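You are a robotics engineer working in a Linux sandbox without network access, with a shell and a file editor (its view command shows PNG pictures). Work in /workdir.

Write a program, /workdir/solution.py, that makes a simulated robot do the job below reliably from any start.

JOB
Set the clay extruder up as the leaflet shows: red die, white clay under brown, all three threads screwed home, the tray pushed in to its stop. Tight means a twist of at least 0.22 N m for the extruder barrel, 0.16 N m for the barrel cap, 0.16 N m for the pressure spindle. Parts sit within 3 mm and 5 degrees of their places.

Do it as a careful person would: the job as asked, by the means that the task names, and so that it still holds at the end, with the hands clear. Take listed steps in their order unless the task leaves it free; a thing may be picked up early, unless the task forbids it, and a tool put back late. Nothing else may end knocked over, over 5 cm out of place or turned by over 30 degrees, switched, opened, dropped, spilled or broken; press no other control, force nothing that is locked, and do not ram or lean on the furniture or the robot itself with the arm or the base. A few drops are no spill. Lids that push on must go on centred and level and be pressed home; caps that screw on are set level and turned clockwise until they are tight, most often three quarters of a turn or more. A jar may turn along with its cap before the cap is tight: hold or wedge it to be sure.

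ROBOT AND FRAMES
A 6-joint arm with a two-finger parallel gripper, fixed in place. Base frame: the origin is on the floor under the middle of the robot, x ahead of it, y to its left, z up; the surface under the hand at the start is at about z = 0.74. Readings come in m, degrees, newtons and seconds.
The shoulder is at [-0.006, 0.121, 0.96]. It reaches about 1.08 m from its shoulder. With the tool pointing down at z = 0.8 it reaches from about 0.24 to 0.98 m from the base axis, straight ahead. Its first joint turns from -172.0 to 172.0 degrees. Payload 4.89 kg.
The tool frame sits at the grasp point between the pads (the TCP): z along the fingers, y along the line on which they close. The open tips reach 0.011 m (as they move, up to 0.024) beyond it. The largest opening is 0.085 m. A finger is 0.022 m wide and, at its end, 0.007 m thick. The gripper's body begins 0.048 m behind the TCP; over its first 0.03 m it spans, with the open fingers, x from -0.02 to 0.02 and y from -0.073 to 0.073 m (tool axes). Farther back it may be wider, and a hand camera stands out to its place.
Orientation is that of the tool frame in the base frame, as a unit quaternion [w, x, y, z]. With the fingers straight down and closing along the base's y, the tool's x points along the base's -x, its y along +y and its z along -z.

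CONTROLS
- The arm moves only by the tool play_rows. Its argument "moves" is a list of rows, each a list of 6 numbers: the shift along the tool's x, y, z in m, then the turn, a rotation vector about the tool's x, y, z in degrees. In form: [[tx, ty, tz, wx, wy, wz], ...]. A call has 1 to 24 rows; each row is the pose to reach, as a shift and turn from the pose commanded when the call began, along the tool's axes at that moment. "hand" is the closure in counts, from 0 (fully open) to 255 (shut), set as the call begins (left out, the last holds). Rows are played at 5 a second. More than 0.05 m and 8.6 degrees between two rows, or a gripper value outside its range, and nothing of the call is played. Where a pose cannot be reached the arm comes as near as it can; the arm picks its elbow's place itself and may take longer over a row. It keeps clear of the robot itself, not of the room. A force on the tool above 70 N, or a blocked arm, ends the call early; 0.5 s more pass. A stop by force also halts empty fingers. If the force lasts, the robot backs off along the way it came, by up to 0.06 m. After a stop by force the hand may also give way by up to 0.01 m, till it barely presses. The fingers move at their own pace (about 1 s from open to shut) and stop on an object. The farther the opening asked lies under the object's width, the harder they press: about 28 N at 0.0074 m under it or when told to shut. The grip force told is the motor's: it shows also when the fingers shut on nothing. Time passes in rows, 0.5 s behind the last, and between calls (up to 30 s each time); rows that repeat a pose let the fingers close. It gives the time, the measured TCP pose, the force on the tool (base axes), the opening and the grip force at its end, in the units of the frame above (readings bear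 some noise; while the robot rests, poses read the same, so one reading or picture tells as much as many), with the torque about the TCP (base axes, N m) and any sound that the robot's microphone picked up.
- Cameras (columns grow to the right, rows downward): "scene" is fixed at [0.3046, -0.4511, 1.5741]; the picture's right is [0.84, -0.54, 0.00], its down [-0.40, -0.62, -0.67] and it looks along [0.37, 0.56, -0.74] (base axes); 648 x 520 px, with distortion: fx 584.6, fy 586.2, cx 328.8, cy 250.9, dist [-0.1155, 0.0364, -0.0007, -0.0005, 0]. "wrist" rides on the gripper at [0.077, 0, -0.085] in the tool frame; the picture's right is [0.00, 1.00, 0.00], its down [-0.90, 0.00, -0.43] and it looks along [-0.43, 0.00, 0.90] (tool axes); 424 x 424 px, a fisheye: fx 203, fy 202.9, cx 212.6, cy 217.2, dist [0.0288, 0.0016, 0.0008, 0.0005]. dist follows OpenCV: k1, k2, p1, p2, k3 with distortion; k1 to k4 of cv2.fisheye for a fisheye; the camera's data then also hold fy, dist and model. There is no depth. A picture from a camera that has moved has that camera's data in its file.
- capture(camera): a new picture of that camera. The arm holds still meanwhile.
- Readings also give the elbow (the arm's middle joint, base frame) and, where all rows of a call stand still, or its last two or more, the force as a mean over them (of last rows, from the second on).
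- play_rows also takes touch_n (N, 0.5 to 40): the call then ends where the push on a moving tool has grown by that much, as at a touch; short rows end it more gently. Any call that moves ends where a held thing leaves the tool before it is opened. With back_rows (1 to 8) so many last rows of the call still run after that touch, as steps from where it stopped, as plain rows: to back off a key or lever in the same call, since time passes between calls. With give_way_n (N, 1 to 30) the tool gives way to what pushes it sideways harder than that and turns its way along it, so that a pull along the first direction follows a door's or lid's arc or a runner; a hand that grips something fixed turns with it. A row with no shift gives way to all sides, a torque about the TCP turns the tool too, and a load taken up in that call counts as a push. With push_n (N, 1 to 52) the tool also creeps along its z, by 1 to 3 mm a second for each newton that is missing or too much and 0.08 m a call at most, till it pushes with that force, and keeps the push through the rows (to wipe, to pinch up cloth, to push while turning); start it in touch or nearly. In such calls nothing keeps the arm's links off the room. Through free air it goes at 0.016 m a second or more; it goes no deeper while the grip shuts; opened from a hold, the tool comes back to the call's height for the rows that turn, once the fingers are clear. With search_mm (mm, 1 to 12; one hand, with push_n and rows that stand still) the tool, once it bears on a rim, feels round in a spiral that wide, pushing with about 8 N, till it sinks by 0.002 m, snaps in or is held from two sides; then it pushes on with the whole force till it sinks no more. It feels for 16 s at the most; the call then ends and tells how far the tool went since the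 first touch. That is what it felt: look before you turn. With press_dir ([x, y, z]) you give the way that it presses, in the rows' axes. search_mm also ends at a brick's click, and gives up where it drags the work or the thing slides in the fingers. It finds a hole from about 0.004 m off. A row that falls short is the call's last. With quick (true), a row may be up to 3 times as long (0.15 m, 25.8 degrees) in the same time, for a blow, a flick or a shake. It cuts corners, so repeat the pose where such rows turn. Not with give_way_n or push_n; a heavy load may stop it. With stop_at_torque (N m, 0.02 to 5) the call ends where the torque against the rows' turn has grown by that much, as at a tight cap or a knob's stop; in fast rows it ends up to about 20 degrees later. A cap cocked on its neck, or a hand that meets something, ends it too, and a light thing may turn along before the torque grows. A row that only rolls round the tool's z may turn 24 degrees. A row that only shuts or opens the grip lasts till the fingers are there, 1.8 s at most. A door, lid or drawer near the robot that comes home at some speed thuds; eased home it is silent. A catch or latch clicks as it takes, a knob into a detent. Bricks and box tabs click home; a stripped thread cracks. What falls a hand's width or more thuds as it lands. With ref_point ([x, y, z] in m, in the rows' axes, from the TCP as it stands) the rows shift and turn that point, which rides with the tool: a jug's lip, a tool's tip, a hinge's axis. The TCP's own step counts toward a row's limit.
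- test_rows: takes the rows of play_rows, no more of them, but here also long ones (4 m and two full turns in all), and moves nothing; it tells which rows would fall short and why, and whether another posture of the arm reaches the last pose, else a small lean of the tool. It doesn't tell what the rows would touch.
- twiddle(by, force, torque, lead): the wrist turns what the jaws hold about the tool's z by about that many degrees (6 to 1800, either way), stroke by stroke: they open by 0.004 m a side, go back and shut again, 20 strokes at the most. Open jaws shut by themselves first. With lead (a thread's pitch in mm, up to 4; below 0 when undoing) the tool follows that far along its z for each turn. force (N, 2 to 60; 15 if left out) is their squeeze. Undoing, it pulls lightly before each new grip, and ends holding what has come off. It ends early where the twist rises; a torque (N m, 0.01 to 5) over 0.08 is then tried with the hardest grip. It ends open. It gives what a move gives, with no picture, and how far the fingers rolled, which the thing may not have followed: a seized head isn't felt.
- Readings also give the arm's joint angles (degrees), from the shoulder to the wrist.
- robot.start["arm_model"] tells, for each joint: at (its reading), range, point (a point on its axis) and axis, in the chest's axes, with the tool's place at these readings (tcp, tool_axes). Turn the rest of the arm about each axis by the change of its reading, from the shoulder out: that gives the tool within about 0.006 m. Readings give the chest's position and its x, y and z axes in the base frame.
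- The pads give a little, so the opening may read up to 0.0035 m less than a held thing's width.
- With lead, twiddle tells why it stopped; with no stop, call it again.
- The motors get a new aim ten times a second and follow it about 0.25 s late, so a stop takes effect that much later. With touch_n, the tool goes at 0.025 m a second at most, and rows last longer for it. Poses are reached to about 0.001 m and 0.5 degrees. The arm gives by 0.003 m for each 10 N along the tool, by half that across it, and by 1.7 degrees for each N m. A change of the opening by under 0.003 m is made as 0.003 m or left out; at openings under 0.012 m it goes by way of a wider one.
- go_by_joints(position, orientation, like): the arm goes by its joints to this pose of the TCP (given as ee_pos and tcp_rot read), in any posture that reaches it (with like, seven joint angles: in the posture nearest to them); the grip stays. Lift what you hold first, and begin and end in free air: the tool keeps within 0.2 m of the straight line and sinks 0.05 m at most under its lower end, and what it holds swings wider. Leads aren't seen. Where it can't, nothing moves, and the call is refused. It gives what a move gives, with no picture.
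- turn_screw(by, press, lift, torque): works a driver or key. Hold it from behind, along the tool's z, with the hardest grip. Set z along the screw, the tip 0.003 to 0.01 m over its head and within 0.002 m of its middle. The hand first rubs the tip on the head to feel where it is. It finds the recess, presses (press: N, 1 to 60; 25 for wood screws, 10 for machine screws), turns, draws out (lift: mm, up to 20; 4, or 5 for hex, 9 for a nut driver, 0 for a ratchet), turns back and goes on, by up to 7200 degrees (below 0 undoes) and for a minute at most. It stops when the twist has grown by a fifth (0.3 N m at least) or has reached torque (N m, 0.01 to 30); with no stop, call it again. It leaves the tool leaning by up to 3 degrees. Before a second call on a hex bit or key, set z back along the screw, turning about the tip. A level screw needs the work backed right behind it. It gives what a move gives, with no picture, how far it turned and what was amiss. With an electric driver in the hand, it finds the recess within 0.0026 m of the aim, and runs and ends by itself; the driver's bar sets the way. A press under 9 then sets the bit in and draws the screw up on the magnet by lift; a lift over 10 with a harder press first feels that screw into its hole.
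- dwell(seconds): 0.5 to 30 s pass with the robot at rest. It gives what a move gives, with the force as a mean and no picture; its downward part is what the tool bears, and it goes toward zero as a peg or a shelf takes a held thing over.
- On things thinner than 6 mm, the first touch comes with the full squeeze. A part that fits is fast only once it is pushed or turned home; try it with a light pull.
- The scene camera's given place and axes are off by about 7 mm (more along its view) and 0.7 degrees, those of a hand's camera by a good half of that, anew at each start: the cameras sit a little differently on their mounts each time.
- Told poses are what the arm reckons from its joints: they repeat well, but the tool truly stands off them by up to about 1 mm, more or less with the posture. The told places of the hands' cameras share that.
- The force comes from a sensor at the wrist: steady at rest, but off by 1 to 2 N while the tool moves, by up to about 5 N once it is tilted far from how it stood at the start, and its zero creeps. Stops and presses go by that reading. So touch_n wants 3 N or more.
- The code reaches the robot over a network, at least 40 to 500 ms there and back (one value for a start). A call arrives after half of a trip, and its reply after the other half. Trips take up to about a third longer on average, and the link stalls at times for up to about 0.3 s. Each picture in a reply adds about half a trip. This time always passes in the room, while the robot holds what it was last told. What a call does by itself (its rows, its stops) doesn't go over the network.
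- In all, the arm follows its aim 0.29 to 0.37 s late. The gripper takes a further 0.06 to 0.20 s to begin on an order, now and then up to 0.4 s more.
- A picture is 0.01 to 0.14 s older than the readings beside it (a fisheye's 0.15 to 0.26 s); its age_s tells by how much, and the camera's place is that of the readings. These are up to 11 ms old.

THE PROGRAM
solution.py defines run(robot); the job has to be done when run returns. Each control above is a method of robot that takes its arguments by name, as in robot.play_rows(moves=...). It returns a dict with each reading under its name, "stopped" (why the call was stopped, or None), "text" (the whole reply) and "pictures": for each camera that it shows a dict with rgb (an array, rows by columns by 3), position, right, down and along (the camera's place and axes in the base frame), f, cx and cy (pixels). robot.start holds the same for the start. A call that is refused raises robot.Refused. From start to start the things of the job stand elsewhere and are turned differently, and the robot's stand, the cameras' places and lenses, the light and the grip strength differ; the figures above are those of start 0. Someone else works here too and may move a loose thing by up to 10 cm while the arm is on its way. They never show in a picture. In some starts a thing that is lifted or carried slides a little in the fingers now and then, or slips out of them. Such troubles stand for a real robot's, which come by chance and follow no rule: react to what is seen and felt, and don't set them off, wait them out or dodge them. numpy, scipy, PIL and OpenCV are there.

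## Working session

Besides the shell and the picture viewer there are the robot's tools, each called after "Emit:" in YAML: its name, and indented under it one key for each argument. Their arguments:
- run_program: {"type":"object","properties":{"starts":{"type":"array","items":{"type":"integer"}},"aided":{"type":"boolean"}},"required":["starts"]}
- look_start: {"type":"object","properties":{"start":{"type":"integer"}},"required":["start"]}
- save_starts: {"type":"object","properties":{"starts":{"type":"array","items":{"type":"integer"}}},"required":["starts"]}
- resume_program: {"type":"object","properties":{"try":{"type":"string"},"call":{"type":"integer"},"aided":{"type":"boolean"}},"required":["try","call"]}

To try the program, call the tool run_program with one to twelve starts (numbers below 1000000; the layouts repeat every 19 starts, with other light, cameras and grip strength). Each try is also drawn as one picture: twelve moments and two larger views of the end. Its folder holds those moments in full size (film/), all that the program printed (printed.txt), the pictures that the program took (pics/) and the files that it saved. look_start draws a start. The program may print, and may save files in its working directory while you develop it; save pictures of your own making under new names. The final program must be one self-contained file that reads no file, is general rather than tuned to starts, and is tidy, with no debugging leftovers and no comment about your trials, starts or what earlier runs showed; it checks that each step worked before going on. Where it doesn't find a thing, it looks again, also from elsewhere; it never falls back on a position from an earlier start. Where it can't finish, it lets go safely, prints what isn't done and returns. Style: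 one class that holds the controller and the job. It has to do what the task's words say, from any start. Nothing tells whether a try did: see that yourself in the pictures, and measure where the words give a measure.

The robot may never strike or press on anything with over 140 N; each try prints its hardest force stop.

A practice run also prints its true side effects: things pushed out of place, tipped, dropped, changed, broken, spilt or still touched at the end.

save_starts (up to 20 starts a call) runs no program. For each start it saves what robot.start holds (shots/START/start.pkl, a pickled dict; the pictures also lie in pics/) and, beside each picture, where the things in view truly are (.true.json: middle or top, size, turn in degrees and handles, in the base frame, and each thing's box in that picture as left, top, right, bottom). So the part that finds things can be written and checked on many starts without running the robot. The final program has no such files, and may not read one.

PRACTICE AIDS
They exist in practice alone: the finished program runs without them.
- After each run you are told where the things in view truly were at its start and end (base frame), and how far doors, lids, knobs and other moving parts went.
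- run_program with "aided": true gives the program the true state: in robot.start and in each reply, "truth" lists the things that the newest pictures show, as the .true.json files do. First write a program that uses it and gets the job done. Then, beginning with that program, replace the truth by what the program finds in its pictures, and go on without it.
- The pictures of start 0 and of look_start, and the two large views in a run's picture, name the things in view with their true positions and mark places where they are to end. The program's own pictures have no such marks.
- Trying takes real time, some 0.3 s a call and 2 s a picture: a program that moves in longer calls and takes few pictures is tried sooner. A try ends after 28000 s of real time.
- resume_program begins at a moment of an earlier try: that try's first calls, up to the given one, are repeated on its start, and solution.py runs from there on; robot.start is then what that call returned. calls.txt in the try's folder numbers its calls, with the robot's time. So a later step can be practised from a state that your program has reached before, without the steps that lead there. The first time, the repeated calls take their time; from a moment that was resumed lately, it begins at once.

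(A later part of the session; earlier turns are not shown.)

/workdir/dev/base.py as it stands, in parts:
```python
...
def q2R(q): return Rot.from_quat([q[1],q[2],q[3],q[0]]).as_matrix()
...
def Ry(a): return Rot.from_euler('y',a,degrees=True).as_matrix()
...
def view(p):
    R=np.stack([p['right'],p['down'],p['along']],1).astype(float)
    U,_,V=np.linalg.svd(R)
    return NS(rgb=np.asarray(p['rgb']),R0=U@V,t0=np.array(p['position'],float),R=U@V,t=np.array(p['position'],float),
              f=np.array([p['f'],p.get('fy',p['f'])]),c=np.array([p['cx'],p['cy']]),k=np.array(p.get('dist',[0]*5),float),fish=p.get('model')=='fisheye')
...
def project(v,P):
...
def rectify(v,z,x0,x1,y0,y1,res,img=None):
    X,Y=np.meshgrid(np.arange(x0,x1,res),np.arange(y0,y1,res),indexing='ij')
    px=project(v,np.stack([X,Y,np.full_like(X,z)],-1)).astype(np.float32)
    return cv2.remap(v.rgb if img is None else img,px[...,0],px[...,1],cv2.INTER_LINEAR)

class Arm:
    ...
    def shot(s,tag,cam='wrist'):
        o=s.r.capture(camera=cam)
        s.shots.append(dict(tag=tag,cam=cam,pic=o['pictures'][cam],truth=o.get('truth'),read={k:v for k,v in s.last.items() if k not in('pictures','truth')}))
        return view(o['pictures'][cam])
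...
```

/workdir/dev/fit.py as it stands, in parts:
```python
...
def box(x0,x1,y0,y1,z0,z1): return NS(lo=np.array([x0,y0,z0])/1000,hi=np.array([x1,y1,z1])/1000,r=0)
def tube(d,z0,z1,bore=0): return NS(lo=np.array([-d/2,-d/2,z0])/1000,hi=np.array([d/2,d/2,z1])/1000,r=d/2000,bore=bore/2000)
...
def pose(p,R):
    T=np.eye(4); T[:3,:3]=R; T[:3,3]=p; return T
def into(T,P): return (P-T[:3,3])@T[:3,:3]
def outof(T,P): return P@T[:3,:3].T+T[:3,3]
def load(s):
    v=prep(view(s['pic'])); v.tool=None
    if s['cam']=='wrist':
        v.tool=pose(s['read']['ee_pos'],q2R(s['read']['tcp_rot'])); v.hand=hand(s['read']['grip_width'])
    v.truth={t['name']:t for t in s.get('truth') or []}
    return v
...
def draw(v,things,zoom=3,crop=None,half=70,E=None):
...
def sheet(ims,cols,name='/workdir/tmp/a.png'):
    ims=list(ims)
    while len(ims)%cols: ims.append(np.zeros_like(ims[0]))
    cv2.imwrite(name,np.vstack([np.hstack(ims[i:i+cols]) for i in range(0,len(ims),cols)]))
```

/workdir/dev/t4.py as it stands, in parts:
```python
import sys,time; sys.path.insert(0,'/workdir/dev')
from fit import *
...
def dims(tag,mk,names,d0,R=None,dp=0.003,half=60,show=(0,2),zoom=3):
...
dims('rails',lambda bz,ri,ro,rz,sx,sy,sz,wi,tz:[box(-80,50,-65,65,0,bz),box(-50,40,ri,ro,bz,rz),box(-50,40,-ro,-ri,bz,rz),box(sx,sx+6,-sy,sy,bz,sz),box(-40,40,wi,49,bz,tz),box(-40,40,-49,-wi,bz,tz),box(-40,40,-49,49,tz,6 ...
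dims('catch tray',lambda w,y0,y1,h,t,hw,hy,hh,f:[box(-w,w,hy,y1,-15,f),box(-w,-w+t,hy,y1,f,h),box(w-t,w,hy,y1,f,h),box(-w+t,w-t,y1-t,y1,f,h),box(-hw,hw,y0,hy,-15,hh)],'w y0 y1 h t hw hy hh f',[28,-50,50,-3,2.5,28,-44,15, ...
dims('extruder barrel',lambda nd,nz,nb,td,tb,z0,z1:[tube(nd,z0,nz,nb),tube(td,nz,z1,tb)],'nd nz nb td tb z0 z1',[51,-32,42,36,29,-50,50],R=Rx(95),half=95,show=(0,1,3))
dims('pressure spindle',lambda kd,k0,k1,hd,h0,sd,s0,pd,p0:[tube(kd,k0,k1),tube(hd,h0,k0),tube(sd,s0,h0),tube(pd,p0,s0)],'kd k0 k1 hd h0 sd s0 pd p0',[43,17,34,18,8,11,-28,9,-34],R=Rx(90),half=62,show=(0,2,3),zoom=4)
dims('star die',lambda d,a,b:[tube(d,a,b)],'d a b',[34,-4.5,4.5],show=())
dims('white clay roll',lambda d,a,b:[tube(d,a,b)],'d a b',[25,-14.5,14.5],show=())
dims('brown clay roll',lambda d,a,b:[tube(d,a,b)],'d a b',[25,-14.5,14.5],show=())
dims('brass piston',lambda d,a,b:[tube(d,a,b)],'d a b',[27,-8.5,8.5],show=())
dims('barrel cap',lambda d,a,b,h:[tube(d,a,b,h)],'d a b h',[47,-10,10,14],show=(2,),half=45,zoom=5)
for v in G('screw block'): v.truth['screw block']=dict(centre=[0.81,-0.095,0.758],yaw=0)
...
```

View /workdir/tmp/a.png

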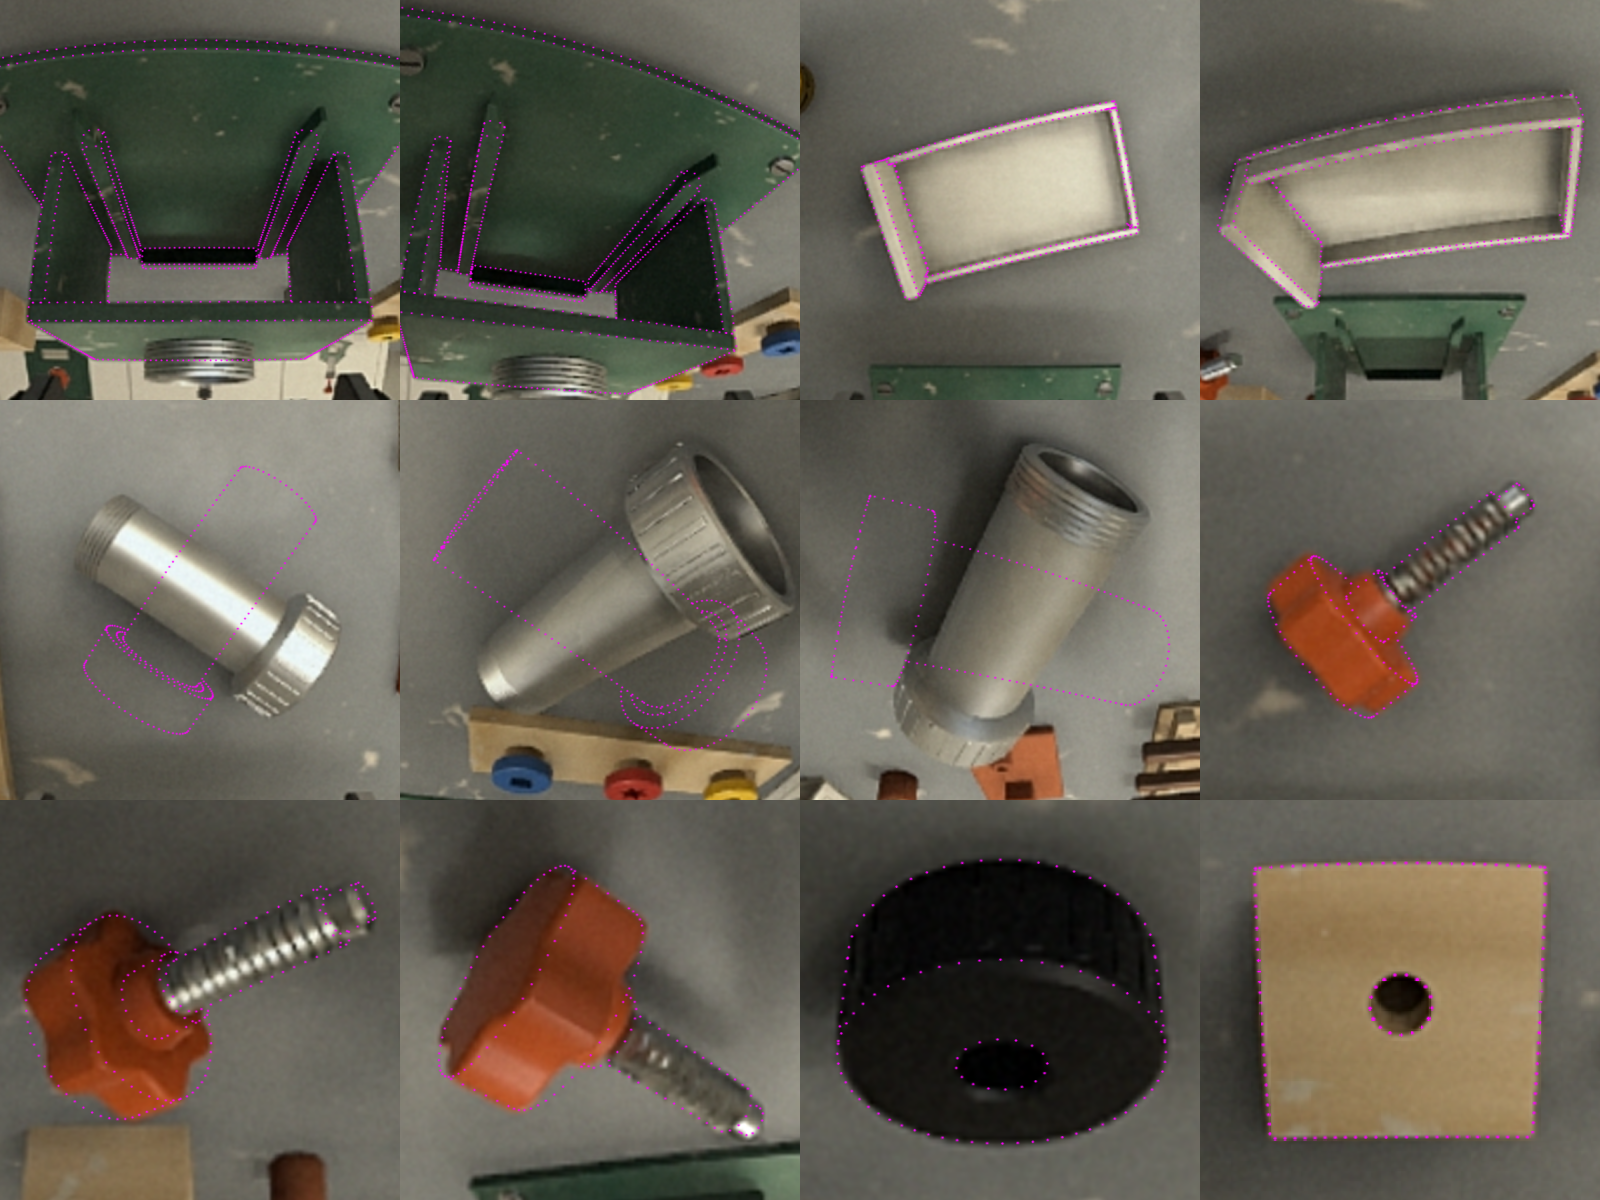

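View /workdir/tmp/b.png

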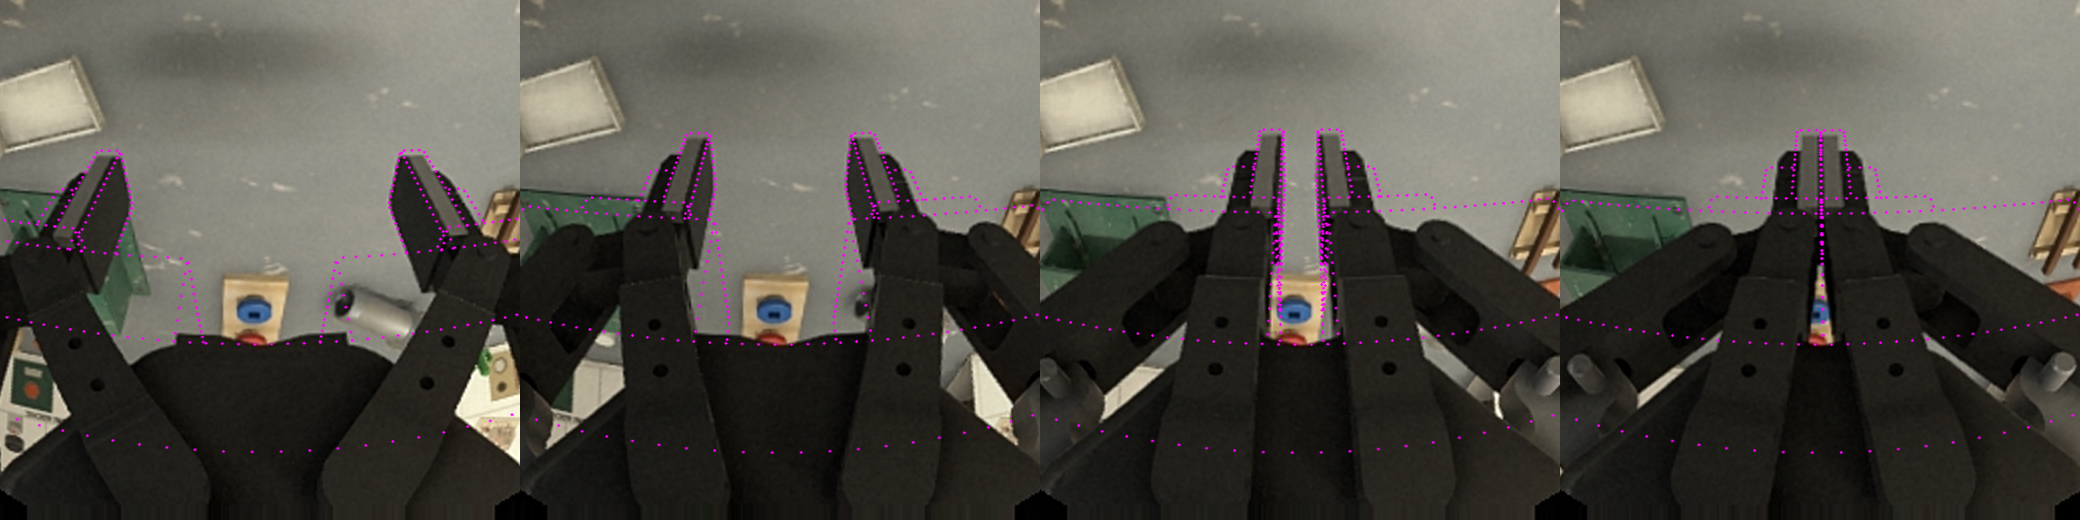

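```bash
cd /workdir; python3 - <<'E'
import re
s=open('dev/t4.py').read()
head=s.split("dims('rails'")[0]
open('dev/t5.py','w').write(head+"""dims('extruder barrel',lambda nd,nz,nb,td,tb,z0,z1:[tube(nd,z0,nz,nb),tube(td,nz,z1,tb)],'nd nz nb td tb z0 z1',[51,-32,42,36,29,-50,50],R=Ry(95),half=95,show=(0,1,2,3))
sheet(ims,4)
""")
E
python3 dev/t5.py; python3 - <<'E'
import sys,json; sys.path.insert(0,'/workdir/dev')
from fit import *
np.set_printoptions(precision=4,suppress=True,linewidth=200)
for s in range(0,19,3):
    d=pickle.load(open(f'/workdir/shots/{s}/start.pkl','rb')); p=d['pictures']['wrist']; v=view(p)
    R=np.array(d['arm_model']['tool_axes']).T
    print(s,(v.t-d['ee_pos'])@R,R.T@v.R[:,2],R.T@v.R[:,0],p['f'],p['cx'],p['cy'],p['dist'],p['rgb'].shape,d['arm_model']['point'][0],d['arm_model']['range'][4])
im=np.full((900,900,3),255,np.uint8)
P=lambda x,y:(int(480-y*1000),int(450-x*1000))
col={'star die':(0,0,255),'white clay roll':(170,170,170),'brown clay roll':(40,80,160),'brass piston':(0,200,220),'catch tray':(255,200,100),'extruder barrel':(200,0,200),'barrel cap':(0,0,0),'pressure spindle':(0,120,255)}
for s in range(19):
    v=view(pickle.load(open(f'/workdir/shots/{s}/start.pkl','rb'))['pictures']['scene'])
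    r=rectify(v,0.77,0.4,0.9,-0.3,0.3,0.002).astype(float)+4
    g=cv2.morphologyEx(((r[...,1]/r[...,0]>1.18)&(r[...,1]/r[...,2]>1.03)).astype(np.uint8),cv2.MORPH_OPEN,np.ones((3,3)))
    n,l,st,ce=cv2.connectedComponentsWithStats(g); k=1+np.argmax(st[1:,4])
    c=np.array([0.4+ce[k][1]*0.002+0.012,-0.3+ce[k][0]*0.002]); c=np.round((c-(0.015,0.025))/0.05)*0.05+(0.015,0.025); print(s,c,end='; ')
    T={t['name']:t for cam in('scene','wrist') for t in json.load(open(f'/workdir/shots/{s}/pics/000_{cam}.true.json'))['things']}
    for n,t in T.items():
        if n in col:
            q=P(*(np.array(t['centre'][:2])-c)); cv2.circle(im,q,int(t['size'][0]*500),col[n],2); cv2.putText(im,str(s),(q[0]-7,q[1]+4),0,0.4,(0,0,0))
cv2.rectangle(im,P(-.08,-.065),P(.05,.065),(0,128,0),2); cv2.rectangle(im,P(.113,-.202),P(.177,-.138),(0,128,128),2)
cv2.imwrite('/workdir/tmp/b.png',im[170:780])
E
```

```text
[665.31  75.14 740.02  -0.37  -0.28   0.85  -4.51  -3.79   6.9   -0.27] 0.2663513535543628 0.782126286060117 [0.02 0.06 0.08 2.67 0.11 0.12 0.08 0.54 1.09 2.36]
extruder barrel [ 0.24 -0.04 -0.15] [-0.2  -0.14  0.42] 0.33 0.61 {'nd': 50.8, 'nz': -32.2, 'nb': 40.7, 'td': 35.8, 'tb': 25.9, 'z0': -49.2, 'z1': 49.5}
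0 [ 0.0767  0.0004 -0.0843] [-0.4305  0.001   0.9026] [ 0.001   1.     -0.0006] 203.0 212.6 217.2 [0.0288 0.0016 0.0008 0.0005] (424, 424, 3) [0.06, 0.0, 0.0] [-66.0, 273.0]
3 [ 0.0767 -0.0001 -0.0842] [-0.431   0.0007  0.9023] [0.0016 1.     0.    ] 203.0 212.6 217.2 [0.0288 0.0016 0.0008 0.0005] (424, 424, 3) [0.06, 0.0, 0.0] [-66.0, 273.0]
6 [ 0.0771  0.0002 -0.084 ] [-0.4316 -0.0012  0.902 ] [0.0006 1.     0.0016] 203.0 212.6 217.2 [0.0288 0.0016 0.0008 0.0005] (424, 424, 3) [0.06, 0.0, 0.0] [-66.0, 273.0]
9 [ 0.0768 -0.0001 -0.0843] [-0.4308 -0.0003  0.9025] [0.0006 1.     0.0006] 203.0 212.6 217.2 [0.0288 0.0016 0.0008 0.0005] (424, 424, 3) [0.06, 0.0, 0.0] [-66.0, 273.0]
12 [ 0.0771 -0.0004 -0.0841] [-0.4308 -0.0004  0.9025] [0.0015 1.     0.0011] 203.0 212.6 217.2 [0.0288 0.0016 0.0008 0.0005] (424, 424, 3) [0.06, 0.0, 0.0] [-66.0, 273.0]
15 [ 0.077   0.0002 -0.0842] [-0.4312  0.0017  0.9022] [ 0.0016  1.     -0.0011] 203.0 212.6 217.2 [0.0288 0.0016 0.0008 0.0005] (424, 424, 3) [0.06, 0.0, 0.0] [-66.0, 273.0]
18 [ 0.0752 -0.0004 -0.0811] [-0.4298 -0.0007  0.9029] [0.0003 1.     0.0009] 203.0 212.6 217.2 [0.0288 0.0016 0.0008 0.0005] (424, 424, 3) [0.06, 0.0, 0.0] [-66.0, 273.0]
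0 [0.665 0.025]; 1 [0.565 0.025]; 2 [ 0.715 -0.025]; 3 [ 0.715 -0.025]; 4 [0.665 0.075]; 5 [ 0.615 -0.075]; 6 [0.665 0.075]; 7 [ 0.615 -0.075]; 8 [0.665 0.025]; 9 [0.715 0.175]; 10 [0.765 0.025]; 11 [0.715 0.025]; 12 [0.715 0.025]; 13 [0.665 0.075]; 14 [ 0.565 -0.075]; 15 [0.615 0.125]; 16 [ 0.665 -0.025]; 17 [ 0.615 -0.025]; 18 [ 0.715 -0.025]; 
```

View /workdir/tmp/a.png

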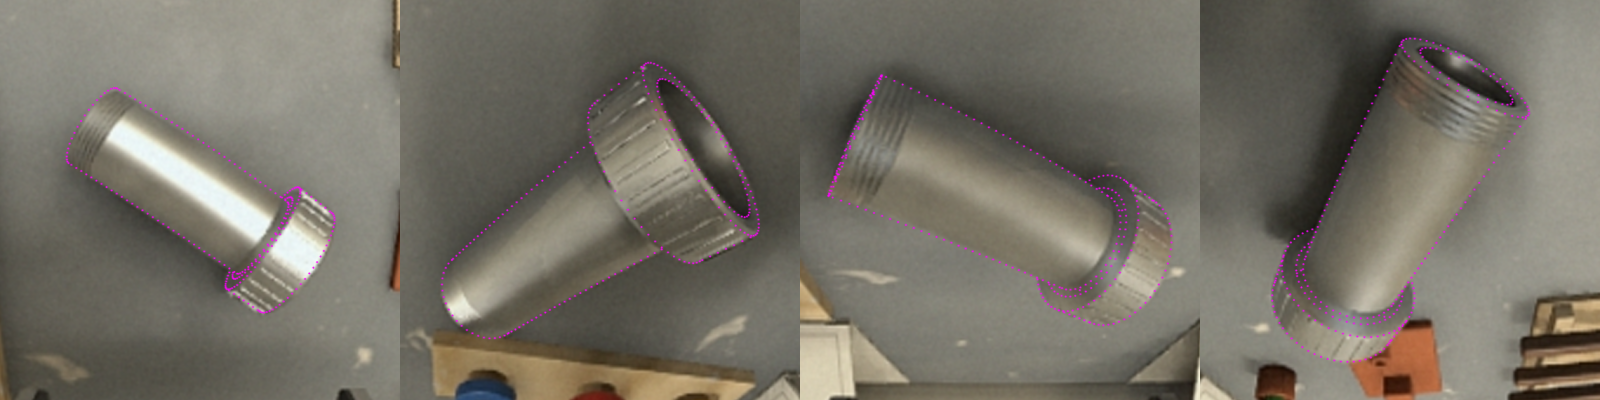

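View /workdir/tmp/b.png

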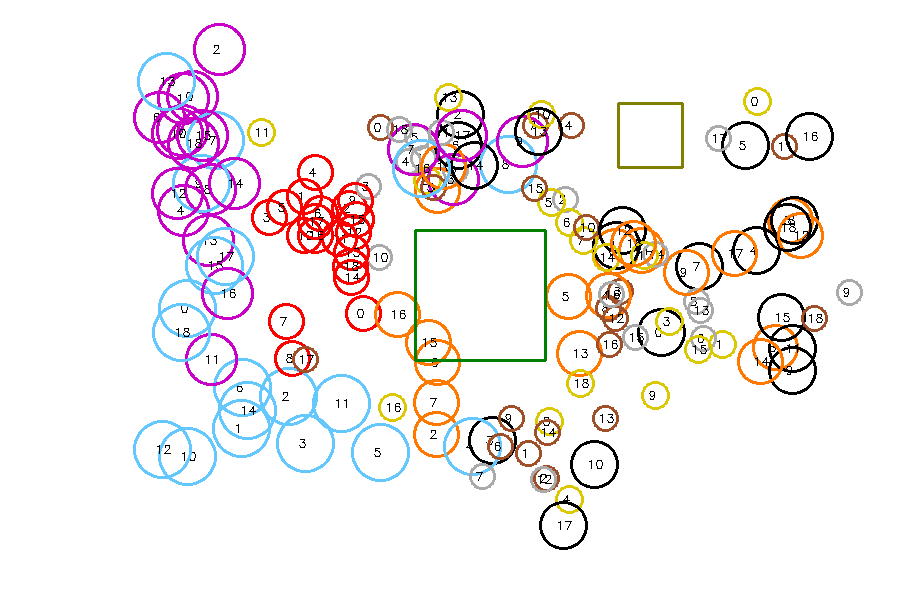

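```bash
cd /workdir; cat > dev/t6.py <<'E'
import sys,time; sys.path.insert(0,'/workdir/dev')
from fit import *
np.set_printoptions(precision=2,suppress=True,linewidth=200)
for run in ['006_start4','004_start1']:
    D=pickle.load(open(f'/workdir/runs/{run}/shots.pkl','rb'))
    A=[load(s) for s in D['shots'] if s['cam']=='wrist']
    m=np.array([np.r_[into(v.tool,v.t)*1000,Rot.from_matrix(v.tool[:3,:3].T@v.R).as_euler('xyz',degrees=True)] for v in A]); print(m.mean(0),m.std(0))
ims=[]
for s in (3,4,7,14,9,1):
    d=pickle.load(open(f'/workdir/shots/{s}/start.pkl','rb')); v=view(d['pictures']['scene'])
    T=pose(d['ee_pos'],q2R(d['tcp_rot']))
    sol=[box(-11,11,42,50,-27,11),box(-11,11,-50,-42,-27,11),box(-20,20,-73,73,-78,-30),box(-40,40,-50,50,-150,-78),box(62,104,-17,17,-122,-78),box(-58,-38,-18,18,-140,-95),tube(84,-290,-150)]
    ims.append(draw(v,[(T,sol)],zoom=3,half=90,crop=project(v,outof(T,np.array([0.02,0,-0.08])))))
sheet(ims,3)
E
python3 dev/t6.py
```

```text
[ 76.92  -0.17 -84.2  -25.49  -0.03  90.1 ] [0.29 0.24 0.22 0.05 0.06 0.04]
[ 76.98   0.21 -84.16 -25.48   0.05  89.96] [0.35 0.15 0.18 0.06 0.07 0.04]
```

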